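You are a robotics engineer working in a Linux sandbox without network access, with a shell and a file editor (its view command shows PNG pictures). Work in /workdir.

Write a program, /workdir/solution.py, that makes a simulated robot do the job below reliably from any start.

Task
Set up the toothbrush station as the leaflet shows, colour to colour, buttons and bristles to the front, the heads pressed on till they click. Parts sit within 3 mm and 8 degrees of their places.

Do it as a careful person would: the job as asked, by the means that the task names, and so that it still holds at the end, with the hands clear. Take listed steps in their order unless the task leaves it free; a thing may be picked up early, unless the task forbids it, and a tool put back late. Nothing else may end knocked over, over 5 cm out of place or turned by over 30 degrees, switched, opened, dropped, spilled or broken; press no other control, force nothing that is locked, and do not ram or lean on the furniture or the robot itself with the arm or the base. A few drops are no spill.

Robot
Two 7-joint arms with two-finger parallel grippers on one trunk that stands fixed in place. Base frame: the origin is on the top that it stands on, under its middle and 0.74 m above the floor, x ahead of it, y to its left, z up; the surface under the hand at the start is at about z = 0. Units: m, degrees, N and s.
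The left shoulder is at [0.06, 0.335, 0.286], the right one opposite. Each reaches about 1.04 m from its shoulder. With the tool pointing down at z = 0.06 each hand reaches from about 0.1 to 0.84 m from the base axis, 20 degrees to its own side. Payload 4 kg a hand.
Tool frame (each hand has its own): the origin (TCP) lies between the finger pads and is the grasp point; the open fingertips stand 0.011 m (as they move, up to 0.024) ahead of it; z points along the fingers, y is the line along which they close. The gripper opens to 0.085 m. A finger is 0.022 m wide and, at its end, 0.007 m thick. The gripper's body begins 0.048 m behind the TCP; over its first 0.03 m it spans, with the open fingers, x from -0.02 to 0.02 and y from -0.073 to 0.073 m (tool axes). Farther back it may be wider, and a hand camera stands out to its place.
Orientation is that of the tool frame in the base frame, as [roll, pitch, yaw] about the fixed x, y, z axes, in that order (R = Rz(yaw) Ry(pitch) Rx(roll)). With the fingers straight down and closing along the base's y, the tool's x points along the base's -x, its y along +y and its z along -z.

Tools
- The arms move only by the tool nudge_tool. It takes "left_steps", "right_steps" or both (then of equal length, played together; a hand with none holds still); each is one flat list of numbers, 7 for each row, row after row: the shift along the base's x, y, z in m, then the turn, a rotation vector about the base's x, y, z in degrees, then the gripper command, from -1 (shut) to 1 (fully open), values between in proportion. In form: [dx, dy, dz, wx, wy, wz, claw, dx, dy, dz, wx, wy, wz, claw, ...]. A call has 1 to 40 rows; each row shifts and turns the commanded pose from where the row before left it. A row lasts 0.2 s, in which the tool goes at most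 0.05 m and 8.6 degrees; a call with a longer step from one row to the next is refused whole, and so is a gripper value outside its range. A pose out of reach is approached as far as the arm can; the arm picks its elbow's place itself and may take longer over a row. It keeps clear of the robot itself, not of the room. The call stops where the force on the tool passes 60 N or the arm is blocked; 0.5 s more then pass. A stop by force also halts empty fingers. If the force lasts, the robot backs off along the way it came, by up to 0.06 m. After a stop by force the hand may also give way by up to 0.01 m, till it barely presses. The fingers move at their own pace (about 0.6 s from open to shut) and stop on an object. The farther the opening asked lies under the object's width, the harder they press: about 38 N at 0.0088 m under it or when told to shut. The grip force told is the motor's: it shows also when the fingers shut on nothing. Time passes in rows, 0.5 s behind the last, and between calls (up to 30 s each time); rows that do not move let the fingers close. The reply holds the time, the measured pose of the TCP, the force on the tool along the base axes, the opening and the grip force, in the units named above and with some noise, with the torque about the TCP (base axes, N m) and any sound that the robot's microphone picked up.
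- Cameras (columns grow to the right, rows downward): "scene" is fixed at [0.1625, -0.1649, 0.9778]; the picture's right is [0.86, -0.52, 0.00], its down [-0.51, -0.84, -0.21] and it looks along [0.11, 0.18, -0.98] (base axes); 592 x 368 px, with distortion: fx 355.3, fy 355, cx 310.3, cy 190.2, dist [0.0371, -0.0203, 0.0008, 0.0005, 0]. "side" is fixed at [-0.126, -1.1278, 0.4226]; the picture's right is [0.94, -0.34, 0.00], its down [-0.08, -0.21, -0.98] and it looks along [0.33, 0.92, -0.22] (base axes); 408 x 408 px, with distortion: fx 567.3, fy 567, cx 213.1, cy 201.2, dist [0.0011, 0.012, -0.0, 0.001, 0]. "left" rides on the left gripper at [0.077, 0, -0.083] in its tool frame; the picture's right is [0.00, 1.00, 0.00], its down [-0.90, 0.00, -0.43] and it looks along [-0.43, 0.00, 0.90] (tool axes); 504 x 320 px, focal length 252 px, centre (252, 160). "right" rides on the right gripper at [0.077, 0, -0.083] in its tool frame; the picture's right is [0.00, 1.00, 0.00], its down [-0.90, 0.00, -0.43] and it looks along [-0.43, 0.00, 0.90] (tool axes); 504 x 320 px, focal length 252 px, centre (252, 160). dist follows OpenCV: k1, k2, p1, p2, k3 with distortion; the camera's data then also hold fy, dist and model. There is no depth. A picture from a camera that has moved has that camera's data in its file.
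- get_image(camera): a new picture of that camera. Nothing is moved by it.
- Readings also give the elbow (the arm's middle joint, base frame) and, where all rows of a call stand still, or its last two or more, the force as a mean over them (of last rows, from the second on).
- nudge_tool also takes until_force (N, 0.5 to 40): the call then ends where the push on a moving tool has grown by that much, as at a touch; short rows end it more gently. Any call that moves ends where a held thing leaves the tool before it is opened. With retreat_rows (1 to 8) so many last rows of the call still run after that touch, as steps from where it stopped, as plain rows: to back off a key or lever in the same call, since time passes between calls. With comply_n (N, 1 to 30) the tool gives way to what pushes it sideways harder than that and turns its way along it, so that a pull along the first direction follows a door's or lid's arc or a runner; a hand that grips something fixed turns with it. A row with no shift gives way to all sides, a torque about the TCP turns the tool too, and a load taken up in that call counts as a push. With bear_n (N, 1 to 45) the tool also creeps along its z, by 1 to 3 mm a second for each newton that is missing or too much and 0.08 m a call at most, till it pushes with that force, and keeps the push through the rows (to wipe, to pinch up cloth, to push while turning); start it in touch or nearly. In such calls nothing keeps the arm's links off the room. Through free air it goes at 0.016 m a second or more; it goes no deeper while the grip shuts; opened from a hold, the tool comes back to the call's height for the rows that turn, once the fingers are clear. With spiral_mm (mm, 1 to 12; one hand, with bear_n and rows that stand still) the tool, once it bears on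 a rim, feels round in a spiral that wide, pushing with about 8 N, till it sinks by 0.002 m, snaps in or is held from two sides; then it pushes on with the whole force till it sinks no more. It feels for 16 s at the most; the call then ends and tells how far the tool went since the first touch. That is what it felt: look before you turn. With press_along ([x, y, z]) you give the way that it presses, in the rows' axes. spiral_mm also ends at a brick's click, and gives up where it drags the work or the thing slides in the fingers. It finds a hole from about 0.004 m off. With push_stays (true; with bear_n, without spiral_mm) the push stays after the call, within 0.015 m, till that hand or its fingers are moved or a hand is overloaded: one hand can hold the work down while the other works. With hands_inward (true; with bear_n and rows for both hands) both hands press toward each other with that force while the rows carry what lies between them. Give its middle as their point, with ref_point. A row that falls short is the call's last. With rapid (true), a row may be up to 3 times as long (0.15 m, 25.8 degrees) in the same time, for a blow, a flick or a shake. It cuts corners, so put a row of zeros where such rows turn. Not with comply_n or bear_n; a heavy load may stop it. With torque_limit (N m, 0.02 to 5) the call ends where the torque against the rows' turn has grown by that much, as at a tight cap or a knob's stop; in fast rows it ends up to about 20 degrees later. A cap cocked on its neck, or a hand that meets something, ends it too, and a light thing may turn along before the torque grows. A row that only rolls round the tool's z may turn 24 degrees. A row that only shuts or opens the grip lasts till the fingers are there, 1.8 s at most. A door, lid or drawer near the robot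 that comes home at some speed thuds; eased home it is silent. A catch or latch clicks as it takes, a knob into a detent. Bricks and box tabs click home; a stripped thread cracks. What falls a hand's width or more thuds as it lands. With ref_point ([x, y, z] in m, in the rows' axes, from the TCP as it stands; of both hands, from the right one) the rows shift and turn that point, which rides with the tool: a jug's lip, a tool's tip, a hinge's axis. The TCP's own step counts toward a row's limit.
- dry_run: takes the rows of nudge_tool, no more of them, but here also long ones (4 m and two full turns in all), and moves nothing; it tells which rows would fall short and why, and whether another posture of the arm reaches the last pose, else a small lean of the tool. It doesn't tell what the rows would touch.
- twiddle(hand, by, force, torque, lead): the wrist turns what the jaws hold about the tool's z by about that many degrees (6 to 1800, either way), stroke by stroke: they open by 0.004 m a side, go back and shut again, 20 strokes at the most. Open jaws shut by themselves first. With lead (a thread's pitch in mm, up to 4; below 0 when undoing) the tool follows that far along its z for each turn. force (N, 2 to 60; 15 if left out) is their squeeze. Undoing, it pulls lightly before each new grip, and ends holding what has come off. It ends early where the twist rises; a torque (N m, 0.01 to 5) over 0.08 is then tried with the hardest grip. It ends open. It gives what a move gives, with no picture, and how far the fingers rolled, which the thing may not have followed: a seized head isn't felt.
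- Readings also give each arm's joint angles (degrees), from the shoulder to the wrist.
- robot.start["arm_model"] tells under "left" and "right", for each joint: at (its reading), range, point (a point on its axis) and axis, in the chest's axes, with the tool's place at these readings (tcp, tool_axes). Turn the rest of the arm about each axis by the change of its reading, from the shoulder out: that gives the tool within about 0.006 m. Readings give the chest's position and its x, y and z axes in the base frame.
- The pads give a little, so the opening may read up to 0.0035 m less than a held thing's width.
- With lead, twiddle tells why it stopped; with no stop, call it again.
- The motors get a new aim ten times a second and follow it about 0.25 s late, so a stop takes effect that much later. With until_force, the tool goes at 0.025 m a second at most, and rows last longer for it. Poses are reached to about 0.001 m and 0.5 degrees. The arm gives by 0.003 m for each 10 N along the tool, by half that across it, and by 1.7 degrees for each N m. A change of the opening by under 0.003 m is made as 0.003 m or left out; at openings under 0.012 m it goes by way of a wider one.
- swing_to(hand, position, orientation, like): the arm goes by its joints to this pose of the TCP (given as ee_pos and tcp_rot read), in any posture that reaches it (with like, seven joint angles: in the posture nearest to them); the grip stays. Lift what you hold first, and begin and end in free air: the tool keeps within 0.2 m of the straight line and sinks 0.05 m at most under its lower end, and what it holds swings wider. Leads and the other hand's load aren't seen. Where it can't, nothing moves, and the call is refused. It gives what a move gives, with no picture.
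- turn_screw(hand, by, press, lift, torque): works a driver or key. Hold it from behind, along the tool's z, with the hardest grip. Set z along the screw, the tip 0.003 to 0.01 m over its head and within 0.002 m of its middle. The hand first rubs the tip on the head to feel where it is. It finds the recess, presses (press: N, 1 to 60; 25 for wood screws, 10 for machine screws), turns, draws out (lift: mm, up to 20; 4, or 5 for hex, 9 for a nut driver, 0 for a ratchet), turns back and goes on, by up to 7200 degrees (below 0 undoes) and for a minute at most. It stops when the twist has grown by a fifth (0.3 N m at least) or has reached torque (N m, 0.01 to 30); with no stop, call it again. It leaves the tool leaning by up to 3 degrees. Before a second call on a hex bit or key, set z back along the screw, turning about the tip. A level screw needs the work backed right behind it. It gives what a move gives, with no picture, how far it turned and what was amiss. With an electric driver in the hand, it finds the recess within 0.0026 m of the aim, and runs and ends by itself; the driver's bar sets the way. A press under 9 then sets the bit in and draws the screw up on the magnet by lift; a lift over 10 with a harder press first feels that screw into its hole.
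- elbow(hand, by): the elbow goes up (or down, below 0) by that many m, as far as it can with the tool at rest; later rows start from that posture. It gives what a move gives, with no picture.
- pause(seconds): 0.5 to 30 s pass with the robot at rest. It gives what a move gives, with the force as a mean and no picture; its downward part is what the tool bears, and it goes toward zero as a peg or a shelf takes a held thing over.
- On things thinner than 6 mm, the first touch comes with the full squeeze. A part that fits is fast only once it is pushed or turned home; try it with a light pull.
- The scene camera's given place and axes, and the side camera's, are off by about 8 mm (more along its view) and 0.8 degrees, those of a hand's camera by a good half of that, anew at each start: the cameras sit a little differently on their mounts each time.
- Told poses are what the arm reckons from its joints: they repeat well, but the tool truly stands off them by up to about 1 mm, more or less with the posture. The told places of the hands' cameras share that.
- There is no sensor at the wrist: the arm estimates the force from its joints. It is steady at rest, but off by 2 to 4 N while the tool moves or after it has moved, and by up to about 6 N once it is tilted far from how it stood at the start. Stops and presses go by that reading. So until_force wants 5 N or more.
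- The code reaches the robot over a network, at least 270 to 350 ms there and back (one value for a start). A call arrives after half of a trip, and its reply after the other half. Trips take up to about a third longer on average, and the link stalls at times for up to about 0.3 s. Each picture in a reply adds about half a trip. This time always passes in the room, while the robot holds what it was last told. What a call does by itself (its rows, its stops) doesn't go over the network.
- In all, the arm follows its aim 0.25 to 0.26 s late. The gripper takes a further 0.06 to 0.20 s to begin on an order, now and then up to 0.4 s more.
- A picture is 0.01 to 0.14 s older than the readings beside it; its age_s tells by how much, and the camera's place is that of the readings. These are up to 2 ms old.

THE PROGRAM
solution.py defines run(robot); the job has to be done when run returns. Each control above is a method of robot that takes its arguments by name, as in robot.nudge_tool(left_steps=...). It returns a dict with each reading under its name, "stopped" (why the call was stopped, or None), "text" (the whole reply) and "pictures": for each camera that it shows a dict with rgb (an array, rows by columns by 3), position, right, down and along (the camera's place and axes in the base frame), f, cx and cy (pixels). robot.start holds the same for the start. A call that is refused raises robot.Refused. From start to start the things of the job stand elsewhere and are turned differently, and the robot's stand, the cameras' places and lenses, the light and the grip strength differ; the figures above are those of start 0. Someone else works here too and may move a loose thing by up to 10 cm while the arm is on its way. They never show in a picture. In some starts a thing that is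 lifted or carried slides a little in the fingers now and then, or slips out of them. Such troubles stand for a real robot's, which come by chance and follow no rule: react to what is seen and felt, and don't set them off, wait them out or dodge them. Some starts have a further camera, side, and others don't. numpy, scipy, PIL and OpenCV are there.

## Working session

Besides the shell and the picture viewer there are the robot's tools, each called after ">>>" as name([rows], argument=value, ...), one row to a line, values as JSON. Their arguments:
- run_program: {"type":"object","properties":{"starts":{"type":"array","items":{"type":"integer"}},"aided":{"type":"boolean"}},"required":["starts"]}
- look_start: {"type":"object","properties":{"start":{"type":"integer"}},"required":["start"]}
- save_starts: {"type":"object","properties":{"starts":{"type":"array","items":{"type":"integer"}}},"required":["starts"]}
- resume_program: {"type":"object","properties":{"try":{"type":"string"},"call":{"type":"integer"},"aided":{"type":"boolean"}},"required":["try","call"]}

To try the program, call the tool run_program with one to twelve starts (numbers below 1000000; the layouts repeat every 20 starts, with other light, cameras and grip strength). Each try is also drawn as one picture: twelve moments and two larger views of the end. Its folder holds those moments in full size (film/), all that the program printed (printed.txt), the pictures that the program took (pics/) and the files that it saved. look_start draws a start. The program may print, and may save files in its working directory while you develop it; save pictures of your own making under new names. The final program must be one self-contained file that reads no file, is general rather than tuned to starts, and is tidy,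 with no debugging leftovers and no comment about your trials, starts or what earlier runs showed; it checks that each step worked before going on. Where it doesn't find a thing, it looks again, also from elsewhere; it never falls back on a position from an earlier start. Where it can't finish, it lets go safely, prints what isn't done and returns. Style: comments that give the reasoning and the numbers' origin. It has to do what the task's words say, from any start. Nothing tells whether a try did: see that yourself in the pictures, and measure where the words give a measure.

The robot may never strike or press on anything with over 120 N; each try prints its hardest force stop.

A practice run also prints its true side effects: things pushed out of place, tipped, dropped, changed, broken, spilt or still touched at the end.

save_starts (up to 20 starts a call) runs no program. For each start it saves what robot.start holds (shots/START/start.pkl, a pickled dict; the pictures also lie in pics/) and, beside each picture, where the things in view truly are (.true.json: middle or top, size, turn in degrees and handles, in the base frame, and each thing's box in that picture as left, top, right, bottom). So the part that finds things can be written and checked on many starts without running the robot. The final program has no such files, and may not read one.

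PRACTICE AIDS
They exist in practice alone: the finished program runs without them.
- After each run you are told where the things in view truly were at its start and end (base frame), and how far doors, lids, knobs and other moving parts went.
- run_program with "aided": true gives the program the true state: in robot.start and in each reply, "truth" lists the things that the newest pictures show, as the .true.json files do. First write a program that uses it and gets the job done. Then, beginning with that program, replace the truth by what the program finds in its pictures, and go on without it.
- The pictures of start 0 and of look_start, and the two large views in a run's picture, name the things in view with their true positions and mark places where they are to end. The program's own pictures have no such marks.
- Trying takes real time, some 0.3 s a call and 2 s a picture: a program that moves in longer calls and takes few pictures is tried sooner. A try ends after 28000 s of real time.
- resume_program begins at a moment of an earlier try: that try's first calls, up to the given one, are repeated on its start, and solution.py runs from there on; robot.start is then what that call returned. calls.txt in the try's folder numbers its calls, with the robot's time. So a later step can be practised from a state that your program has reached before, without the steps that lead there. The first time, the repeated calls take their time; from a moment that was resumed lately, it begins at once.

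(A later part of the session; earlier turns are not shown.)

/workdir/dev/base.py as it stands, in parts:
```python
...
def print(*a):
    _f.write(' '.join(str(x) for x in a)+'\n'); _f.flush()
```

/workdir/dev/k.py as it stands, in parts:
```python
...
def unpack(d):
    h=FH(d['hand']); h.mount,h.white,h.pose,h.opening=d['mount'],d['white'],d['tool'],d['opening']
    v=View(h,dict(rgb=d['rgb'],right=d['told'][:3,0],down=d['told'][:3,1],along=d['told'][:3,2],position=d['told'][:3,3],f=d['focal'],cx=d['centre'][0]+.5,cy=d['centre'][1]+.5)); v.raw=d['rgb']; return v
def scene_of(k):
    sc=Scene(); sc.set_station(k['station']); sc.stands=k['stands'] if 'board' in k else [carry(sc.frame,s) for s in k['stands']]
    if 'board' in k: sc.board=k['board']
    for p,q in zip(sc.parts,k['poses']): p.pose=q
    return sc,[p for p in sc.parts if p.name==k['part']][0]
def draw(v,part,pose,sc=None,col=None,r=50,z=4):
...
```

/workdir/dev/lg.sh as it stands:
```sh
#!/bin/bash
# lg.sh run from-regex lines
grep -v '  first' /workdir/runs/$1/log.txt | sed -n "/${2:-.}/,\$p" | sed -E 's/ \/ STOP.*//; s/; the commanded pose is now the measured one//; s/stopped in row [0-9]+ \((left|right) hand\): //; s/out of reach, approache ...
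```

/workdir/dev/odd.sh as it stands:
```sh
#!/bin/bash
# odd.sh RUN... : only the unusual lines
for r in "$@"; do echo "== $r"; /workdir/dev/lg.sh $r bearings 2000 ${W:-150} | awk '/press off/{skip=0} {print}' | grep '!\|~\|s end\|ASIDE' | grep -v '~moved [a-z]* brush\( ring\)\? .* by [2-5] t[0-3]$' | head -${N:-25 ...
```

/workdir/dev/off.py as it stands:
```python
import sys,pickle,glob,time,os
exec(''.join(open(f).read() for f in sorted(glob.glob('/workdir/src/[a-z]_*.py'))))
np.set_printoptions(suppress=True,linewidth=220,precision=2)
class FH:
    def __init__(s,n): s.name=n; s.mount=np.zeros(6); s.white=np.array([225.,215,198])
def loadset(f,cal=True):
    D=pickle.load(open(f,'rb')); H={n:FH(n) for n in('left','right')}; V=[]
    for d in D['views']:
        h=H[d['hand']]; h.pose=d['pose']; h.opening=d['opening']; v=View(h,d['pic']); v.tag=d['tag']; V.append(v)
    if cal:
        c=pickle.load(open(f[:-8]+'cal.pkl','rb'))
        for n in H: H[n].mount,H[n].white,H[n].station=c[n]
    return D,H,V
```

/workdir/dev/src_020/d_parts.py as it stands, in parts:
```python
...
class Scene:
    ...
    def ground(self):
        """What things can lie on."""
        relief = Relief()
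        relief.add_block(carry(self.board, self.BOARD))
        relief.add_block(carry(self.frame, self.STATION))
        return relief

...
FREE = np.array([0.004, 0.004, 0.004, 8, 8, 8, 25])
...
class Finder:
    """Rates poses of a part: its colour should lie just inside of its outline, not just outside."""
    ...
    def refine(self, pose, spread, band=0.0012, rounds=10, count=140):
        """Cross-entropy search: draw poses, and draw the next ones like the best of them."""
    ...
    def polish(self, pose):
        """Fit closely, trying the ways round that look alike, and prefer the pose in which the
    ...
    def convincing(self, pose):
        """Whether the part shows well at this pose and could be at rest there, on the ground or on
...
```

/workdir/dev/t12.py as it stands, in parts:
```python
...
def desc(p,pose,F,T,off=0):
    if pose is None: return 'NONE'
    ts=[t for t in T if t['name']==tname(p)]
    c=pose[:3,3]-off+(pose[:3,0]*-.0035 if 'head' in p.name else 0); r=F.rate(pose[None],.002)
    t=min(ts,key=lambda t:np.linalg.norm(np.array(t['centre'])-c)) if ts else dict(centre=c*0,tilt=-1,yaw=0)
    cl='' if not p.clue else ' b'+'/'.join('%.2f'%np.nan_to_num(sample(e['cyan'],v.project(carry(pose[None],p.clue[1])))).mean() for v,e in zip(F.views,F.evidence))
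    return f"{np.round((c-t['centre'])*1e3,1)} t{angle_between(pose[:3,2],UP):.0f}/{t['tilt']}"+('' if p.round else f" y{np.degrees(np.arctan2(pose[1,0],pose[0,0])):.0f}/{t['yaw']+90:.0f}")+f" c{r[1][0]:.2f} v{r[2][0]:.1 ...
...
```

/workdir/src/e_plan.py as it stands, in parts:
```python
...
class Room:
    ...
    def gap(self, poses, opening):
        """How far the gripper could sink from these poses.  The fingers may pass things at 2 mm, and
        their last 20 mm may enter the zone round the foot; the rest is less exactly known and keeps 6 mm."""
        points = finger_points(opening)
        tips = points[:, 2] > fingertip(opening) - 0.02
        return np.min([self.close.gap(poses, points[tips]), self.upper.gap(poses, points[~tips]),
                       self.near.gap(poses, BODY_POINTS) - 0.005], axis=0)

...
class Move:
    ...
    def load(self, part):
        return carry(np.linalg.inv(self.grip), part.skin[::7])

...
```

>>> run_program(starts=[25,38,66,30,37,39], aided=true)

```text
start 25: the program ran to its end; ended at 672 s after 259 calls; force stops 0; side effects: none; picture: runs/021_start25/film.png
truly, at the start (base frame, m): blue brush handle middle [0.37, 0.04, 0.084], turned -90.0 degrees; blue brush ring middle [0.199, 0.121, 0.014], turned -125.0 degrees; orange brush handle middle [0.37, 0.17, 0.084], turned -90.0 degrees; orange brush ring middle [0.208, -0.253, 0.014], turned 11.0 degrees; pink brush handle middle [0.37, 0.105, 0.084], turned -90.0 degrees; pink brush ring middle [0.154, 0.03, 0.005], turned 23.0 degrees; sand timer middle [0.212, -0.367, 0.047], turned -164.0 degrees; sonic brush head middle [0.362, -0.285, 0.044], turned -90.0 degrees; sonic brush head middle [0.362, -0.345, 0.044], turned -90.0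 degrees; sonic brush head middle [0.362, -0.405, 0.044], turned -90.0 degrees; toothbrush leaflet middle [0.571, -0.084, 0.133], turned -91.0 degrees; toothbrush station middle [0.3, -0.12, 0.021], turned -90.0 degrees; green work board middle [0.31, -0.12, 0.012], turned -90.0 degrees
truly, at the end (base frame, m): blue brush handle middle [0.3, -0.052, 0.092], turned -90.0 degrees; blue brush ring middle [0.3, -0.051, 0.147], turned -119.0 degrees; orange brush handle middle [0.3, -0.104, 0.092], turned -91.0 degrees; orange brush ring middle [0.3, -0.104, 0.147], turned 14.0 degrees; pink brush handle middle [0.3, -0.156, 0.092], turned -90.0 degrees; pink brush ring middle [0.3, -0.155, 0.147], turned 22.0 degrees; sand timer middle [0.301, -0.203, 0.055], turned 177.0 degrees; sonic brush head middle [0.297, -0.156, 0.187], turned -90.0 degrees; sonic brush head middle [0.297, -0.104, 0.187], turned -89.0 degrees; sonic brush head middle [0.298, -0.052, 0.187], turned -90.0 degrees; toothbrush station middle [0.3, -0.12, 0.021], turned -90.0 degrees; green work board middle [0.31, -0.12, 0.012], turned -90.0 degrees; toothbrush leaflet middle [0.571, -0.084, 0.133], turned -91.0 degrees
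The station is set up.

start 38: the program ran to its end; ended at 669 s after 273 calls; force stops 0; side effects: none; picture: runs/021_start38/film.png
truly, at the start (base frame, m): blue brush handle middle [0.42, 0.04, 0.084], turned -90.0 degrees; blue brush ring middle [0.198, -0.14, 0.005], turned 21.0 degrees; orange brush handle middle [0.42, 0.17, 0.084], turned -90.0 degrees; orange brush ring middle [0.247, 0.173, 0.014], turned 62.0 degrees; pink brush handle middle [0.42, 0.105, 0.084], turned -90.0 degrees; pink brush ring middle [0.272, -0.028, 0.014], turned -40.0 degrees; sand timer middle [0.271, -0.257, 0.047], turned 91.0 degrees; sonic brush head middle [0.412, -0.285, 0.044], turned -90.0 degrees; sonic brush head middle [0.412, -0.345, 0.044], turned -90.0 degrees; sonic brush head middle [0.412, -0.405, 0.044], turned -90.0 degrees; toothbrush leaflet middle [0.626, -0.109, 0.133], turned -88.0 degrees; toothbrush station middle [0.35, -0.12, 0.021], turned -90.0 degrees; green work board middle [0.36, -0.12, 0.012], turned -90.0 degrees
truly, at the end (base frame, m): blue brush handle middle [0.35, -0.052, 0.092], turned -91.0 degrees; blue brush ring middle [0.35, -0.052, 0.147], turned 21.0 degrees; orange brush handle middle [0.35, -0.104, 0.092], turned -90.0 degrees; orange brush ring middle [0.35, -0.104, 0.147], turned 60.0 degrees; pink brush handle middle [0.35, -0.156, 0.092], turned -90.0 degrees; pink brush ring middle [0.351, -0.155, 0.147], turned -34.0 degrees; sand timer middle [0.349, -0.204, 0.055], turned 50.0 degrees; sonic brush head middle [0.347, -0.156, 0.187], turned -90.0 degrees; sonic brush head middle [0.347, -0.104, 0.187], turned -90.0 degrees; sonic brush head middle [0.347, -0.052, 0.187], turned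 -90.0 degrees; toothbrush station middle [0.35, -0.12, 0.021], turned -90.0 degrees; green work board middle [0.36, -0.12, 0.012], turned -90.0 degrees
The station is set up.

start 66: the program ran to its end; ended at 848 s after 323 calls; force stops 0; side effects: none; picture: runs/021_start66/film.png
truly, at the start (base frame, m): blue brush handle middle [0.37, 0.04, 0.084], turned -90.0 degrees; blue brush ring middle [0.173, 0.272, 0.005], turned 132.0 degrees; orange brush handle middle [0.37, 0.17, 0.084], turned -90.0 degrees; orange brush ring middle [0.173, 0.123, 0.014], turned 112.0 degrees; pink brush handle middle [0.37, 0.105, 0.084], turned -90.0 degrees; pink brush ring middle [0.2, -0.023, 0.014], turned -53.0 degrees; sand timer middle [0.132, -0.272, 0.012], turned 90.0 degrees; sonic brush head middle [0.362, -0.285, 0.044], turned -90.0 degrees; sonic brush head middle [0.362, -0.345, 0.044], turned -90.0 degrees; sonic brush head middle [0.362, -0.405, 0.044], turned -90.0 degrees; toothbrush leaflet middle [0.568, -0.187, 0.133], turned -91.0 degrees; toothbrush station middle [0.3, -0.12, 0.021], turned -90.0 degrees; green work board middle [0.31, -0.12, 0.012], turned -90.0 degrees
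truly, at the end (base frame, m): blue brush handle middle [0.3, -0.052, 0.092], turned -90.0 degrees; blue brush ring middle [0.299, -0.052, 0.147], turned 150.0 degrees; orange brush handle middle [0.3, -0.104, 0.092], turned -90.0 degrees; orange brush ring middle [0.299, -0.104, 0.147], turned 113.0 degrees; pink brush handle middle [0.3, -0.155, 0.092], turned -90.0 degrees; pink brush ring middle [0.299, -0.156, 0.147], turned -57.0 degrees; sand timer middle [0.301, -0.204, 0.055], turned 57.0 degrees; sonic brush head middle [0.297, -0.155, 0.187], turned -90.0 degrees; sonic brush head middle [0.297, -0.104, 0.187], turned -90.0 degrees; sonic brush head middle [0.297, -0.052, 0.187], turned -90.0 degrees; toothbrush leaflet middle [0.568, -0.187, 0.133], turned -91.0 degrees; toothbrush station middle [0.3, -0.12, 0.021], turned -90.0 degrees; green work board middle [0.31, -0.12, 0.012], turned -90.0 degrees
orange ring: it did not get there
The station is set up.

start 30: the program ran to its end; ended at 2162 s after 922 calls; force stops 0; side effects: none; picture: runs/021_start30/film.png
truly, at the start (base frame, m): blue brush handle middle [0.37, 0.24, 0.084], turned -90.0 degrees; blue brush ring middle [0.156, 0.217, 0.005], turned 86.0 degrees; orange brush handle middle [0.37, 0.37, 0.084], turned -90.0 degrees; orange brush ring middle [0.162, 0.291, 0.009], turned -87.0 degrees; pink brush handle middle [0.37, 0.305, 0.084], turned -90.0 degrees; pink brush ring middle [0.157, 0.39, 0.005], turned -62.0 degrees; sand timer middle [0.244, -0.301, 0.012], turned 1.0 degrees; sonic brush head middle [0.362, -0.085, 0.044], turned -90.0 degrees; sonic brush head middle [0.362, -0.145, 0.044], turned -90.0 degrees; sonic brush head middle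 [0.362, -0.205, 0.044], turned -90.0 degrees; toothbrush leaflet middle [0.579, -0.021, 0.133], turned -89.0 degrees; toothbrush station middle [0.3, 0.08, 0.021], turned -90.0 degrees; green work board middle [0.31, 0.08, 0.012], turned -90.0 degrees
truly, at the end (base frame, m): blue brush handle middle [0.301, 0.148, 0.092], turned -90.0 degrees; blue brush ring middle [0.3, 0.149, 0.147], turned 92.0 degrees; orange brush handle middle [0.3, 0.096, 0.092], turned -90.0 degrees; orange brush ring middle [0.3, 0.097, 0.147], turned 53.0 degrees; pink brush handle middle [0.3, 0.044, 0.092], turned -89.0 degrees; pink brush ring middle [0.3, 0.044, 0.148], turned -68.0 degrees; sand timer middle [0.3, -0.005, 0.055], turned 172.0 degrees; sonic brush head middle [0.313, -0.067, 0.017], turned -70.0 degrees; sonic brush head middle [0.298, 0.096, 0.187], turned -90.0 degrees; sonic brush head middle [0.298, 0.148, 0.187], turned -90.0 degrees; toothbrush station middle [0.3, 0.08, 0.021], turned -90.0 degrees
pink handle: it slipped out of the fingers
head for the pink handle: it slipped out of the fingers
head for the pink handle: it was not to be seen
head for the pink handle: the fingers closed on nothing
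head for the pink handle: it was not to be seen
head for the pink handle: the fingers closed on nothing
head for the pink handle: it was not to be seen
sand timer: it slipped out of the fingers
Not done: head for the pink handle

start 37: the program ran to its end; ended at 745 s after 291 calls; force stops 0; side effects: none; picture: runs/021_start37/film.png
truly, at the start (base frame, m): blue brush handle middle [0.37, 0.14, 0.084], turned -90.0 degrees; blue brush ring middle [0.243, 0.29, 0.014], turned 142.0 degrees; orange brush handle middle [0.37, 0.27, 0.084], turned -90.0 degrees; orange brush ring middle [0.203, 0.338, 0.005], turned 78.0 degrees; pink brush handle middle [0.37, 0.205, 0.084], turned -90.0 degrees; pink brush ring middle [0.147, 0.166, 0.005], turned 173.0 degrees; sand timer middle [0.123, -0.068, 0.012], turned -85.0 degrees; sonic brush head middle [0.362, -0.185, 0.044], turned -90.0 degrees; sonic brush head middle [0.362, -0.245, 0.044], turned -90.0 degrees; sonic brush head middle [0.362, -0.305, 0.044], turned -90.0 degrees; toothbrush leaflet middle [0.581, -0.105, 0.133], turned -87.0 degrees; toothbrush station middle [0.3, -0.02, 0.021], turned -90.0 degrees; green work board middle [0.31, -0.02, 0.012], turned -90.0 degrees
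truly, at the end (base frame, m): blue brush handle middle [0.301, 0.048, 0.092], turned -90.0 degrees; blue brush ring middle [0.3, 0.048, 0.147], turned 151.0 degrees; orange brush handle middle [0.3, -0.004, 0.092], turned -91.0 degrees; orange brush ring middle [0.3, -0.004, 0.147], turned 75.0 degrees; pink brush handle middle [0.3, -0.056, 0.092], turned -90.0 degrees; pink brush ring middle [0.3, -0.056, 0.147], turned 169.0 degrees; sand timer middle [0.301, -0.104, 0.055], turned -101.0 degrees; sonic brush head middle [0.297, -0.056, 0.187], turned -90.0 degrees; sonic brush head middle [0.297, -0.004, 0.187], turned -91.0 degrees; sonic brush head middle [0.298, 0.048, 0.187], turned -90.0 degrees; toothbrush leaflet middle [0.581, -0.105, 0.133], turned -87.0 degrees
The station is set up.

start 39: the program ran to its end; ended at 676 s after 268 calls; force stops 0; side effects: none; picture: runs/021_start39/film.png
truly, at the start (base frame, m): blue brush handle middle [0.42, 0.14, 0.084], turned -90.0 degrees; blue brush ring middle [0.275, 0.364, 0.005], turned 93.0 degrees; orange brush handle middle [0.42, 0.27, 0.084], turned -90.0 degrees; orange brush ring middle [0.195, 0.119, 0.005], turned -50.0 degrees; pink brush handle middle [0.42, 0.205, 0.084], turned -90.0 degrees; pink brush ring middle [0.206, 0.048, 0.009], turned 96.0 degrees; sand timer middle [0.195, -0.142, 0.038], turned -174.0 degrees; sonic brush head middle [0.412, -0.185, 0.044], turned -90.0 degrees; sonic brush head middle [0.412, -0.245, 0.044], turned -90.0 degrees; sonic brush head middle [0.412, -0.305, 0.044], turned -90.0 degrees; toothbrush station middle [0.35, -0.02, 0.021], turned -90.0 degrees; green work board middle [0.36, -0.02, 0.012], turned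 -90.0 degrees; toothbrush leaflet middle [0.638, 0.072, 0.133], turned -88.0 degrees
truly, at the end (base frame, m): blue brush handle middle [0.35, 0.048, 0.092], turned -90.0 degrees; blue brush ring middle [0.35, 0.049, 0.147], turned 93.0 degrees; orange brush handle middle [0.35, -0.003, 0.092], turned -90.0 degrees; orange brush ring middle [0.35, -0.004, 0.147], turned -48.0 degrees; pink brush handle middle [0.35, -0.055, 0.092], turned -90.0 degrees; pink brush ring middle [0.349, -0.055, 0.147], turned -146.0 degrees; sand timer middle [0.351, -0.105, 0.055], turned 147.0 degrees; sonic brush head middle [0.347, -0.055, 0.187], turned -90.0 degrees; sonic brush head middle [0.347, -0.004, 0.187], turned -89.0 degrees; sonic brush head middle [0.348, 0.048, 0.187], turned -89.0 degrees
The station is set up.
```

```bash
cd /workdir && N=60 dev/odd.sh 021_start25 021_start38 021_start66 021_start37 021_start39 021_start30
```

```text
== 021_start25
189|498s   ~moved pink brush ring [303 -155 148] by 4 t178
190|500s   ~moved pink brush ring [300 -155 147] by 2 t180
259|671s end pics 62 elbows 8 max elbow y-wall -0.137 real 862s cpu 93
== 021_start38
273|669s end pics 62 elbows 6 max elbow y-wall -0.130 real 839s cpu 90
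== 021_start66
159|439s ! insert FAILED off [2.6 7.0 24.0] F [-2 -1 7]
171|464s ! SETBACK it did not get there
279|733s plan r hold1 ASIDE [300 -345 21] t90 lean 31>31 yaw 179 cost 1.5 stop 0
285|751s   ~moved sand timer [131 -275 12] by 3 t90
323|848s end pics 72 elbows 13 max elbow y-wall -0.136 real 1122s cpu 105
== 021_start37
245|621s plan r hold1 ASIDE [276 -221 21] t90 lean 11>11 yaw 185 cost 0.7 stop 0
291|745s end pics 65 elbows 13 max elbow y-wall -0.133 real 941s cpu 93
== 021_start39
125|324s   ~moved pink brush ring [205 46 9] by 2 t90
195|497s   ~moved pink brush ring [354 -55 148] by 4 t178
268|675s end pics 62 elbows 15 max elbow y-wall -0.130 real 877s cpu 93
== 021_start30
47|143s ! nudge_tool the held thing left the tool
47|143s ! move failed left [0.28 0.25 0.17 0.20 0.20 180.30] [0.30 0.04 0.18 -0.00 -0.10 179.92] [4 3 -16 132 1 45 -22]
48|145s ! SETBACK it slipped out of the fingers
56|159s ! search pink [309 267 84] t0 y0 err[-0.6 0.1 0.0] Tt0 y-90.0
161|410s plan l hold0 ASIDE [225 281 18] t90 lean 33>33 yaw 177 cost 1.8 stop 0
225|574s ! nudge_tool heard: thud / the held thing left the tool
225|574s ! move failed left [0.34 -0.03 0.26 0.00 -0.10 180.40] [0.30 0.04 0.26 -0.00 0.20 180.22] [63 22 16 89 -6 70 -47]
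226|575s ! SETBACK it slipped out of the fingers
340|822s ! search HEAD pink None
340|822s ! SETBACK it was not to be seen
341|824s ! try_shaft begins HEAD pink
353|853s ! SETBACK the fingers closed on nothing
449|1058s ! search HEAD pink [308 -68 20] t90 y101 err[-3.9 -4.3 2.5] Tt84 y-70.0
461|1087s ! search HEAD pink [312 -66 22] t90 y-68 err[-1.2 1.7 1.7] Tt84 y-70.0
476|1119s ! search HEAD pink [312 -67 22] t90 y-69 err[-1.4 1.5 2.1] Tt84 y-70.0
490|1148s ! search HEAD pink [311 -67 22] t90 y-69 err[-2.0 1.6 2.2] Tt84 y-70.0
504|1180s ! search HEAD pink [312 -67 22] t90 y-69 err[-1.8 1.4 2.1] Tt84 y-70.0
511|1195s ! SETBACK it was not to be seen
512|1200s ! try_shaft begins HEAD pink
524|1232s ! SETBACK the fingers closed on nothing
621|1444s ! search HEAD pink [308 -71 22] t90 y-76 err[-4.6 -3.5 1.8] Tt84 y-70.0
626|1458s ! nudge_tool right hand OOR: row 12 (row 12: joint 1 at its end (1 is at the shoulder); short by 0.002 m and 3.0 degrees)
626|1458s ! move failed right [0.30 -0.07 0.13 0.13 -5.80 182.29] [0.28 -0.06 0.13 0.00 -15.00 280.00] [175 -48 95 124 61 67 -110]
627|1460s ! nudge_tool right hand OOR: row 5 (row 5: joint 1 at its end (1 is at the shoulder); short by 0.003 m and 6.0 degrees)
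627|1460s ! move failed right [0.31 -0.07 0.14 -0.68 -4.47 189.35] [0.33 -0.04 0.12 -10.61 10.61 260.00] [175 -52 91 121 61 73 -102]
628|1462s ! nudge_tool right hand OOR: row 6 (row 6: joint 1 at its end (1 is at the shoulder); short by 0.005 m and 8.0 degrees)
628|1462s ! move failed right [0.30 -0.07 0.15 0.08 -6.00 204.28] [0.27 -0.06 0.13 0.00 -15.00 300.00] [175 -52 89 122 62 73 -89]
633|1473s ! nudge_tool right hand OOR: row 4 (row 4: joint 1 at its end (1 is at the shoulder); short by 0.023 m and 1.0 degrees)
633|1473s ! move failed right [0.31 -0.05 0.15 0.46 -0.44 277.70] [0.30 -0.01 0.23 0.00 0.00 280.00] [175 -51 93 116 56 72 -7]
634|1475s ! nudge_tool right hand OOR: row 4 (row 4: joint 1 at its end (1 is at the shoulder); short by 0.01 m and 2.0 degrees)
634|1475s ! move failed right [0.31 -0.04 0.18 0.62 -0.26 274.00] [0.32 -0.01 0.23 0.00 0.00 260.00] [176 -49 92 112 52 74 -8]
635|1477s ! nudge_tool right hand OOR: row 4 (row 4: joint 1 at its end (1 is at the shoulder); short by 0.005 m and 2.0 degrees)
635|1477s ! move failed right [0.30 -0.04 0.19 0.75 -0.29 278.70] [0.28 -0.01 0.23 0.00 0.00 300.00] [176 -47 90 111 50 75 -2]
636|1479s ! nudge_tool right hand OOR: row 5 (row 5: joint 1 at its end (1 is at the shoulder); short by 0.004 m and 3.0 degrees)
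636|1479s ! move failed right [0.32 -0.03 0.21 0.89 -0.16 266.20] [0.34 -0.01 0.23 0.00 0.00 240.00] [176 -41 96 106 43 73 -6]
637|1480s ! nudge_tool right hand OOR: row 4 (row 4: joint 1 at its end (1 is at the shoulder); short by 0.024 m and 5.0 degrees)
637|1480s ! move failed right [0.32 -0.03 0.22 1.38 -0.32 265.00] [0.32 -0.01 0.23 0.00 0.00 260.00] [175 -41 95 105 42 74 -6]
638|1482s ! nudge_tool right hand OOR: row 4 (row 4: joint 1 at its end (1 is at the shoulder); short by 0.013 m and 6.0 degrees)
638|1482s ! move failed right [0.32 -0.03 0.23 1.38 -0.29 266.10] [0.30 -0.01 0.23 0.00 0.00 280.00] [175 -40 94 104 42 75 -5]
639|1484s ! nudge_tool right hand OOR: row 5 (row 5: joint 1 at its end (1 is at the shoulder); short by 0.003 m and 3.0 degrees)
639|1484s ! move failed right [0.33 -0.02 0.24 1.25 -0.36 258.40] [0.34 -0.01 0.23 0.00 0.00 240.00] [176 -39 96 102 41 76 -10]
640|1486s ! nudge_tool right hand OOR: row 5 (row 5: joint 1 at its end (1 is at the shoulder); short by 0.007 m and 5.0 degrees)
640|1486s ! move failed right [0.32 -0.02 0.25 1.39 -0.27 267.20] [0.28 -0.01 0.23 0.00 0.00 300.00] [175 -41 92 102 42 78 -5]
703|1629s ! search HEAD pink [312 -69 22] t90 y-77 err[-1.1 -2.1 1.7] Tt84 y-70.0
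724|1680s ! search HEAD pink [313 -65 22] t81 y99 err[0.7 -0.5 2.3] Tt84 y-70.0
796|1838s ! search HEAD pink [310 -69 22] t90 y-78 err[-2.6 -2.2 1.7] Tt84 y-70.0
817|1887s ! search HEAD pink [312 -66 22] t90 y-67 err[-1.9 1.5 1.6] Tt84 y-70.0
823|1901s ! SETBACK it was not to be seen
841|1950s   ~moved orange brush ring [302 100 148] by 4 t179
862|2003s ! move failed right [0.30 0.15 0.24 0.10 0.20 180.60] [0.30 0.15 0.26 1.41 -0.69 180.61] [72 34 16 74 -10 74 -55]
877|2045s ! nudge_tool heard: thud / the held thing left the tool
877|2045s ! move failed right [0.25 -0.31 0.18 39.59 9.99 110.80] [0.31 -0.01 0.14 35.10 35.38 315.22] [-21 20 19 130 -30 70 -7]
878|2046s ! SETBACK it slipped out of the fingers
885|2060s ! search sand timer [248 -302 14] t90 err[-0.4 1.2 2.2] Tt90 y12.0
922|2162s end pics 242 elbows 21 max elbow y-wall -0.212 real 2154s cpu 279
```

View /workdir/runs/021_start30/film.png

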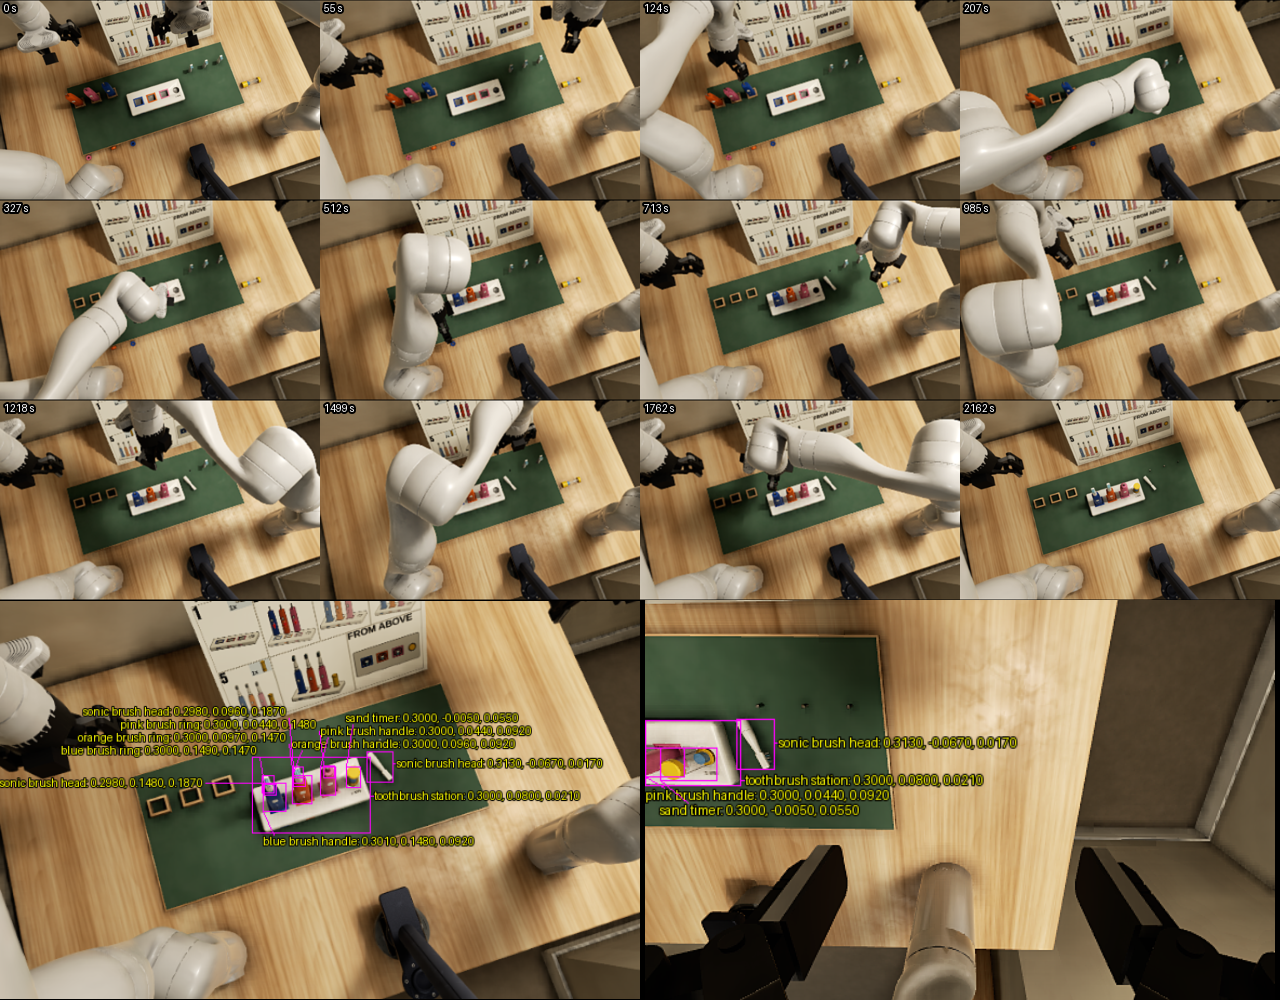

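```bash
cd /workdir && cat dev/t12.py dev/mont.py; dev/lg.sh 021_start30 'search HEAD pink None' 60 | grep -v 'move failed\|OOR' | head -50
```

```text
# first sightings
exec(open('/workdir/dev/k.py').read())
import re
def tname(p): return 'sonic brush head' if 'head' in p.name else 'sand timer' if 'timer' in p.name else p.name.replace(' ',' brush ')
def desc(p,pose,F,T,off=0):
    if pose is None: return 'NONE'
    ts=[t for t in T if t['name']==tname(p)]
    c=pose[:3,3]-off+(pose[:3,0]*-.0035 if 'head' in p.name else 0); r=F.rate(pose[None],.002)
    t=min(ts,key=lambda t:np.linalg.norm(np.array(t['centre'])-c)) if ts else dict(centre=c*0,tilt=-1,yaw=0)
    cl='' if not p.clue else ' b'+'/'.join('%.2f'%np.nan_to_num(sample(e['cyan'],v.project(carry(pose[None],p.clue[1])))).mean() for v,e in zip(F.views,F.evidence))
    return f"{np.round((c-t['centre'])*1e3,1)} t{angle_between(pose[:3,2],UP):.0f}/{t['tilt']}"+('' if p.round else f" y{np.degrees(np.arctan2(pose[1,0],pose[0,0])):.0f}/{t['yaw']+90:.0f}")+f" c{r[1][0]:.2f} v{r[2][0]:.1f}"+cl
def all_truth(s):
    T={}
    for f in glob.glob(f'/workdir/shots/{s%20}/pics/*.true.json')+glob.glob(f'/workdir/shots/{s%20}/*.true.json'):
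        j=json.load(open(f)); j=j['things'] if isinstance(j,dict) else j
        for t in j: T[t['name'],tuple(t['centre'])]=t
    return list(T.values())
def first_sets():
    for f in sorted(glob.glob('/workdir/runs/011_*/data.pkl')):
        D,H,V=loadset(f); yield f[14:-9],[V[i] for i in(0,1,3,6,7,9)],(H['left'].station+H['right'].station)/2,D['truth']
    for d in sorted(glob.glob('/workdir/runs/014_*')):
        l=[x for x in open(d+'/log.txt') if 'bearings' in x][0]; st,ml,wl,mr,wr=[np.array(x.split(),float) for x in re.findall(r'\[([^\]]*)\]',l)]
        fs=[f[:-5] for f in sorted(glob.glob(d+'/pics/*.json')) if not re.search('000_|true',f)][:12]
        yield d[14:],[from_pic(fs[i],*((mr/1e3,wr) if i<6 else (ml/1e3,wl)),.085) for i in (0,1,2,4,6,7,8,10)],st,all_truth(int(d.split('start')[1]))
if __name__=='__main__':
  for n,(name,V,st,T) in enumerate(first_sets()):
    if n%2!=int(sys.argv[1]): continue
    sc=Scene(); sc.set_station(st); print(name,'station',[round(match_station(v,st,.004,.001,(0,))[0],2) for v in V])
    for p in sc.parts:
        t0=time.time(); F=Finder(sc,p,V); p.pose=F.search(); s=desc(p,p.pose,F,T)
        e=999 if p.pose is None else np.abs(np.array(s[1:s.index(']')].split(),float)).max()
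        if 'head' in p.name or e>2.5: print('  ',p.name[:8],s,f'{time.time()-t0:.1f}s',flush=True)
import sys,cv2,numpy as np
def mont(files,out,cols=3,scale=1,flip=True):
    ims=[]
    for f in files:
        im=cv2.imread(f)
        if flip and ('left' in f.split('/')[-1] or 'right' in f.split('/')[-1]): im=im[::-1,::-1]
        im=cv2.resize(im,None,fx=scale,fy=scale,interpolation=cv2.INTER_CUBIC)
        cv2.putText(im,f.split('/')[-1][:-4],(3,14),0,.5,(255,255,0),1)
        ims.append(im)
    H=max(i.shape[0] for i in ims);W=max(i.shape[1] for i in ims)
    rows=(len(ims)+cols-1)//cols
    M=np.zeros((rows*H,cols*W,3),np.uint8)
    for k,i in enumerate(ims): M[k//cols*H:k//cols*H+i.shape[0],k%cols*W:k%cols*W+i.shape[1]]=i
    cv2.imwrite(out,M)
if __name__=='__main__':
    mont(sys.argv[3:],'/workdir/dev/m.png',int(sys.argv[1]),float(sys.argv[2]))
```

```bash
cd /workdir && cat dev/k.py; grep 'HEAD pink\|~moved sonic' runs/021_start30/log.txt | cut -c1-150 | head -40
```

```text
exec(open('/workdir/dev/off.py').read())
import json
def unpack(d):
    h=FH(d['hand']); h.mount,h.white,h.pose,h.opening=d['mount'],d['white'],d['tool'],d['opening']
    v=View(h,dict(rgb=d['rgb'],right=d['told'][:3,0],down=d['told'][:3,1],along=d['told'][:3,2],position=d['told'][:3,3],f=d['focal'],cx=d['centre'][0]+.5,cy=d['centre'][1]+.5)); v.raw=d['rgb']; return v
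def scene_of(k):
    sc=Scene(); sc.set_station(k['station']); sc.stands=k['stands'] if 'board' in k else [carry(sc.frame,s) for s in k['stands']]
    if 'board' in k: sc.board=k['board']
    for p,q in zip(sc.parts,k['poses']): p.pose=q
    return sc,[p for p in sc.parts if p.name==k['part']][0]
def draw(v,part,pose,sc=None,col=None,r=50,z=4):
    im=np.ascontiguousarray(v.raw[...,::-1]).astype(np.uint8)
    if col: e=v.evidence(col); im=np.dstack([np.where(np.isnan(e),c,np.clip(e,0,1)*255) for c in(90,0,0)]).astype(np.uint8)
    c=v.project(pose[None,:3,3])[0].round().astype(int); im=cv2.copyMakeBorder(im,r,r,r,r,0); c=np.clip(c,0,[503,319])
    im=cv2.resize(im[c[1]:c[1]+2*r,c[0]:c[0]+2*r],None,fx=z,fy=z,interpolation=cv2.INTER_NEAREST)
    eye=carry(np.linalg.inv(pose),v.eye[None])
    for pc in part.pieces:
        if pc.colour:
            for u in v.project(carry(pose,pc.outline(eye)[0][0])): cv2.circle(im,tuple(((u-c+r+.5)*z).round().astype(int).tolist()),2,(0,0,255),-1)
    return im
def from_pic(f,mount,white,opening):
    j=json.load(open(f+'.json')); j['rgb']=cv2.imread(f+'.png')[...,::-1]; h=FH('x'); h.mount,h.white,h.opening=mount,white,opening
    cam=frame(j['position'],np.array([j['right'],j['down'],j['along']]).T); h.pose=cam@np.linalg.inv(frame(CAMERA_PLACE,np.array([[0,1,0],[-.9026,0,-.4305],[-.4305,0,.9026]]).T))
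    v=View(h,j); v.raw=j['rgb']; return v
35|84s   first HEAD pink handle [365 -85 44] t0 y1 err[-1.0 0.1 -0.0] true t0 y-90.0
219|557s find HEAD pink handle l [365 -85 44] t0 y1 err[-0.7 -0.3 -0.0] true t0 y-90.0 c0.83 v1.9
340|822s ! search HEAD pink handle None
341|824s ! try_shaft begins HEAD pink handle
348|839s find HEAD pink handle l None 
449|1058s ! search HEAD pink handle [308 -68 20] t90 y101 err[-3.9 -4.3 2.5] true t84 y-70.0
455|1074s find HEAD pink handle r None 
461|1087s ! search HEAD pink handle [312 -66 22] t90 y-68 err[-1.2 1.7 1.7] true t84 y-70.0
469|1104s find HEAD pink handle r None 
476|1119s ! search HEAD pink handle [312 -67 22] t90 y-69 err[-1.4 1.5 2.1] true t84 y-70.0
483|1135s find HEAD pink handle r None 
490|1148s ! search HEAD pink handle [311 -67 22] t90 y-69 err[-2.0 1.6 2.2] true t84 y-70.0
497|1164s find HEAD pink handle r None 
504|1180s ! search HEAD pink handle [312 -67 22] t90 y-69 err[-1.8 1.4 2.1] true t84 y-70.0
511|1195s find HEAD pink handle r None 
512|1200s ! try_shaft begins HEAD pink handle
518|1213s find HEAD pink handle r [313 -66 22] t90 y113 err[0.7 -0.7 2.3] true t84 y-70.0 c0.82 v1.4
621|1444s ! search HEAD pink handle [308 -71 22] t90 y-76 err[-4.6 -3.5 1.8] true t84 y-70.0
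632|1468s find HEAD pink handle r None 
703|1629s ! search HEAD pink handle [312 -69 22] t90 y-77 err[-1.1 -2.1 1.7] true t84 y-70.0
709|1644s find HEAD pink handle r None 
724|1680s ! search HEAD pink handle [313 -65 22] t81 y99 err[0.7 -0.5 2.3] true t84 y-70.0
730|1693s find HEAD pink handle r None 
796|1838s ! search HEAD pink handle [310 -69 22] t90 y-78 err[-2.6 -2.2 1.7] true t84 y-70.0
804|1856s find HEAD pink handle r None 
817|1887s ! search HEAD pink handle [312 -66 22] t90 y-67 err[-1.9 1.5 1.6] true t84 y-70.0
823|1901s find HEAD pink handle r None 
```

```bash
cd /workdir && cat > dev/t33.py <<'E'
exec(open('/workdir/dev/t12.py').read().split("if __name__")[0])
ks=[k for k in pickle.load(open('/workdir/runs/021_start30/keep.pkl','rb')) if k['kind']=='find' and k['part']=='head for the pink handle'][2:]
rows=[]
for k in ks[:5]:
    sc,p=scene_of(k); V=[unpack(v) for v in k['views']]; F=Finder(sc,p,V)
    q=F.polish(F.refine(k['starts'][0],FREE*.7,.003,5)); print(desc(p,q,F,k['truth']),F.convincing(q),'gap',F.ground.gap(q,p.hull), 'xaxis',q[:3,0].round(2),'z',q[:3,2].round(2))
    if len(rows)<4: rows.append(np.hstack([draw(v,p,q,col=c,r=55,z=2) for v in V for c in (None,'pale','cyan')]))
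cv2.imwrite('/workdir/dev/m.png',np.vstack(rows))
print([t for t in k['truth'] if 'head' in t['name']])
E
OMP_NUM_THREADS=1 python3 dev/t33.py
```

```text
[-2.4 -0.2  2.2] t90/84 y109/20 c0.74 v1.0 b0.00/0.00 False gap 1.9129366e-06 xaxis [-0.12  0.35  0.93] z [-0.95 -0.32  0.  ]
[-0.7  1.1  1.5] t82/84 y-13/20 c0.98 v1.7 b0.00/0.00 False gap 0.0013586683 xaxis [ 0.16 -0.04  0.99] z [-0.93 -0.34  0.13]
[-0.8  1.3  1.3] t82/84 y-36/20 c1.00 v1.6 b0.00/0.00 False gap 0.0013266746 xaxis [ 0.19 -0.14  0.97] z [-0.93 -0.34  0.13]
[-0.7  0.8  1.9] t82/84 y-2/20 c0.98 v1.6 b0.00/0.01 False gap 0.0016569346 xaxis [ 0.15 -0.01  0.99] z [-0.93 -0.34  0.14]
[-0.6  0.9  1.4] t83/84 y5/20 c0.98 v1.6 b0.00/0.00 False gap 0.0014348291 xaxis [0.13 0.01 0.99] z [-0.93 -0.34  0.13]
[{'name': 'sonic brush head', 'centre': [0.313, -0.067, 0.017], 'size': [0.014, 0.02, 0.07], 'yaw': -70.0, 'tilt': 84, 'foot_top_z': [0.004, 0.031]}, {'name': 'sonic brush head', 'centre': [0.362, -0.145, 0.044], 'size': [0.014, 0.02, 0.07], 'yaw': -90.0, 'tilt': 0, 'foot_top_z': [0.009, 0.079]}, {'name': 'sonic brush head', 'centre': [0.362, -0.205, 0.044], 'size': [0.014, 0.02, 0.07], 'yaw': -90.0, 'tilt': 0, 'foot_top_z': [0.009, 0.079]}]
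```

View /workdir/dev/m.png

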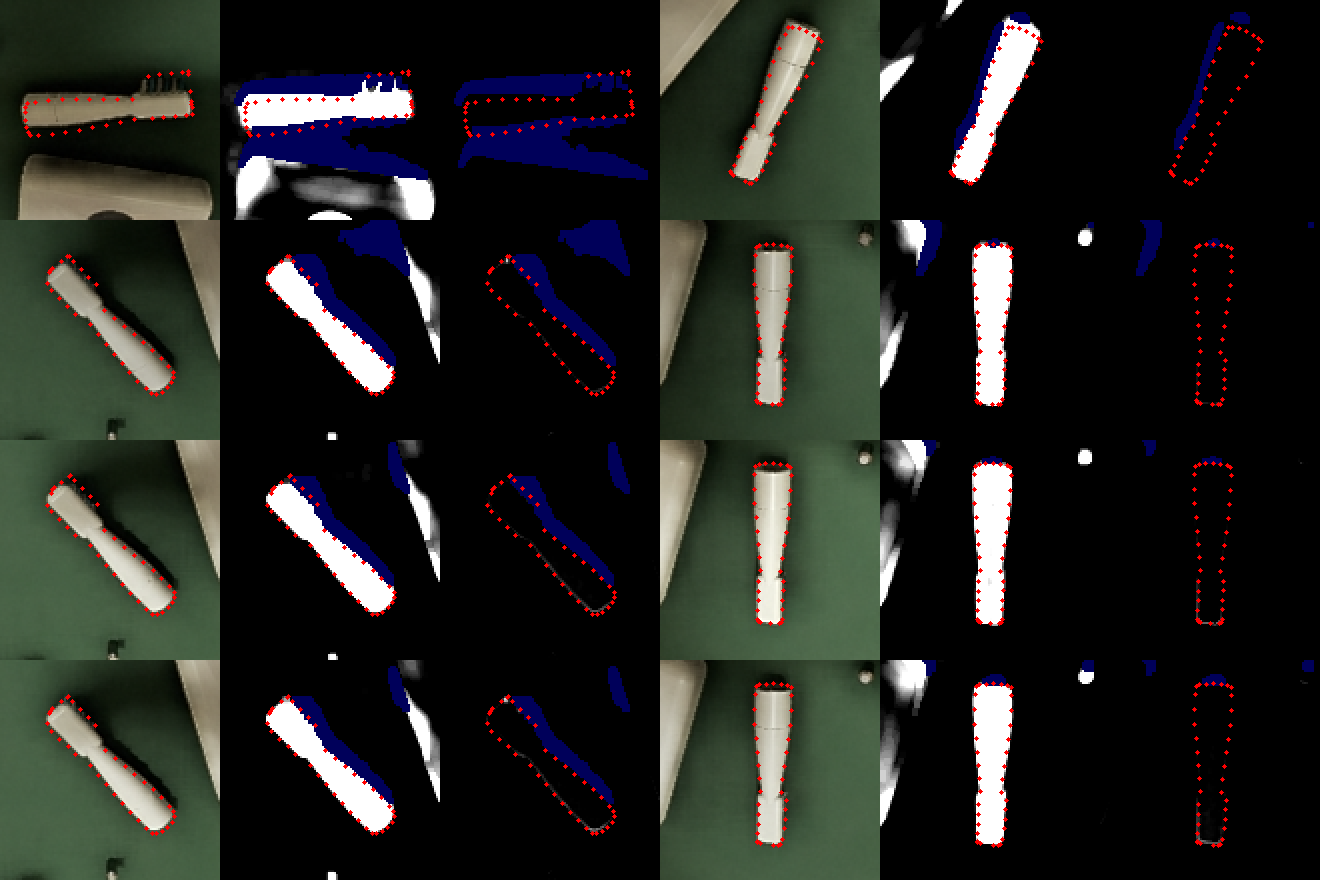

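```bash
cd /workdir && ls runs/021_start30 | head; sed -n '615,628p' runs/021_start30/calls.txt | cut -c1-200; dev/lg.sh 021_start66 'find orange ring' 22; dev/lg.sh 021_start30 '^8[3-9][0-9]|' 40
```

```text
calls.txt
film
film.png
keep.pkl
log.txt
pics
printed.txt
solution.py
615 1433.1 s get_image
616 1437.0 s nudge_tool
617 1438.2 s nudge_tool
618 1438.6 s get_image
619 1443.0 s nudge_tool
620 1444.2 s nudge_tool
621 1444.6 s get_image
622 1451.3 s nudge_tool
623 1452.4 s elbow
624 1453.7 s nudge_tool
625 1454.1 s get_image
626 1457.7 s nudge_tool
627 1459.6 s nudge_tool
628 1461.7 s nudge_tool
143|368s find orange ring l [173 123 13] t0 err[1.0 0.1 -0.5] Tt0 y112.0 c0.96 v2.0
143|368s plan r hold0 final lean 0>0 yaw 309 cost 0.1 stop 0
149|388s grasp w17.7 F38 [173 123 13] t0 err[-0.2 -0.1 -0.5] Tt0 y109.0
151|394s load [301 -104 192] t0 err[-0.7 0.1 -0.3] Tt1 y115.0 S [301.4 -119.8] 0.1
154|415s   ~moved orange brush [301 -101 92] by 4 t3
156|417s load [301 -105 188] t0 err[-0.5 -0.1 -0.1] Tt1 y115.0 S [301.4 -119.8] 0.1
159|439s ! insert FAILED off [2.6 7.0 24.0] F [-2 -1 7]
171|464s station [301.4 -119.8] 0.1
171|464s station [301.4 -119.8] 0.1
171|464s review 1111000000
171|464s ! SETBACK it did not get there
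178|479s find orange ring r [275 55 13] t0 err[0.5 -0.5 -0.5] Tt0 y114.0 c0.91 v1.7
178|479s plan r hold0 final lean 0>0 yaw 139 cost -0.0 stop 0
184|496s grasp w17.7 F42 [275 55 13] t0 err[-0.8 -1.5 -0.5] Tt0 y115.0
186|501s load [301 -105 192] t0 err[0.2 -1.1 -0.3] Tt0 y111.0 S [301.4 -119.8] 0.1
189|508s insert off [0.3 -0.4 -0.0] F [-0 0 0]
200|531s find blue ring l [173 272 4] t0 err[0.4 -0.2 -0.5] Tt0 y132.0 c0.93 v1.7
200|531s plan l hold0 final lean 30>30 yaw 164 cost 1.1 stop 0
207|550s grasp w18.4 F37 [174 272 4] t0 err[0.8 0.0 -0.5] Tt0 y132.0
209|557s load [302 -51 192] t0 err[1.6 0.5 -0.3] Tt0 y149.0 S [301.4 -119.8] 0.1
211|563s insert off [-0.0 -0.1 -0.2] F [-2 -0 1]
222|588s find HEAD pink r [365 -285 44] t0 y1 err[-0.6 -0.3 0.0] Tt0 y-90.0 c0.89 v2.0
830|1919s find HEAD orange r [364 -144 44] t0 y-0 err[-1.5 0.7 0.0] Tt0 y-90.0 c0.84 v2.0
830|1919s plan r hold0 final lean 0>0 yaw 180 cost -0.0 stop 0
836|1935s grasp w10.8 F42 [364 -144 44] t0 y-0 err[-1.2 -0.1 0.0] Tt0 y-90.0
838|1940s load [299 96 222] t0 y0 err[-1.4 0.2 -0.2] Tt0 y-90.0 S [299.8 80.1] 0.2
840|1945s insert off [0.7 -0.3 6.4] F [-3 1 2]
841|1950s   ~moved orange brush [302 98 92] by 3 t2
841|1950s   ~moved orange brush ring [302 100 148] by 4 t179
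841|1950s   nudge_tool heard: snap
841|1950s press off [3.4 3.3 -0.6] F [-1 -1 2]
850|1969s find HEAD blue r [365 -205 44] t0 y1 err[-0.5 0.4 -0.0] Tt0 y-90.0 c0.83 v2.0
850|1969s plan r hold0 final lean 0>0 yaw 181 cost -0.0 stop 0
855|1983s grasp w11.2 F43 [365 -204 44] t0 y1 err[-0.5 -0.1 -0.0] Tt0 y-90.0
857|1991s load [299 149 221] t0 y-0 err[-1.1 0.3 -0.8] Tt1 y-91.0 S [299.8 80.1] 0.2
859|1995s insert off [0.1 0.3 10.0] F [-0 -0 3]
860|2000s   ~moved blue brush [301 150 92] by 3 t2
860|2000s   ~moved blue brush ring [302 152 147] by 5 t1
860|2000s   nudge_tool heard: snap
860|2000s press off [1.6 3.2 -0.4] F [-1 -2 39]
862|2003s ! move failed right [0.30 0.15 0.24 0.10 0.20 180.60] [0.30 0.15 0.26 1.41 -0.69 180.61] [72 34 16 74 -10 74 -55]
869|2019s find sand timer r [243 -300 12] t90 err[-0.6 1.0 -0.1] Tt90 y1.0 c0.90 v2.0
869|2019s plan r hold0 final lean 41>50 yaw 88 cost 1.0 stop 0
876|2040s grasp w23.5 F40 [243 -300 12] t90 err[0.0 0.4 -0.1] Tt90 y0.0
877|2045s ! nudge_tool heard: thud / the held thing left the tool
877|2045s ! move failed right [0.25 -0.31 0.18 39.59 9.99 110.80] [0.31 -0.01 0.14 35.10 35.38 315.22] [-21 20 19 130 -30 70 -7]
878|2046s ! SETBACK it slipped out of the fingers
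885|2060s ! search sand timer [248 -302 14] t90 err[-0.4 1.2 2.2] Tt90 y12.0
892|2076s find sand timer r [247 -302 12] t90 err[-1.1 1.4 -0.4] Tt90 y12.0 c0.86 v2.0
892|2076s plan r hold0 final lean 40>50 yaw 103 cost 0.9 stop 0
899|2098s grasp w23.5 F37 [247 -301 12] t90 err[-0.2 0.5 -0.4] Tt90 y12.0
902|2113s load [301 -3 91] t0 err[0.1 0.8 -1.5] Tt1 y172.0 S [299.8 80.1] 0.2
904|2118s insert off [-0.1 0.0 -1.0] F [-3 -0 4]
913|2138s find sand timer r [299 -4 55] t0 err[-0.9 0.9 0.0] Tt0 y172.0 c0.76 v1.4
920|2153s station [299.8 80.1] 0.2
920|2153s station [299.8 80.1] 0.2
920|2153s review 1111110111
922|2162s end pics 242 elbows 21 max elbow y-wall -0.212 real 2154s cpu 279
```

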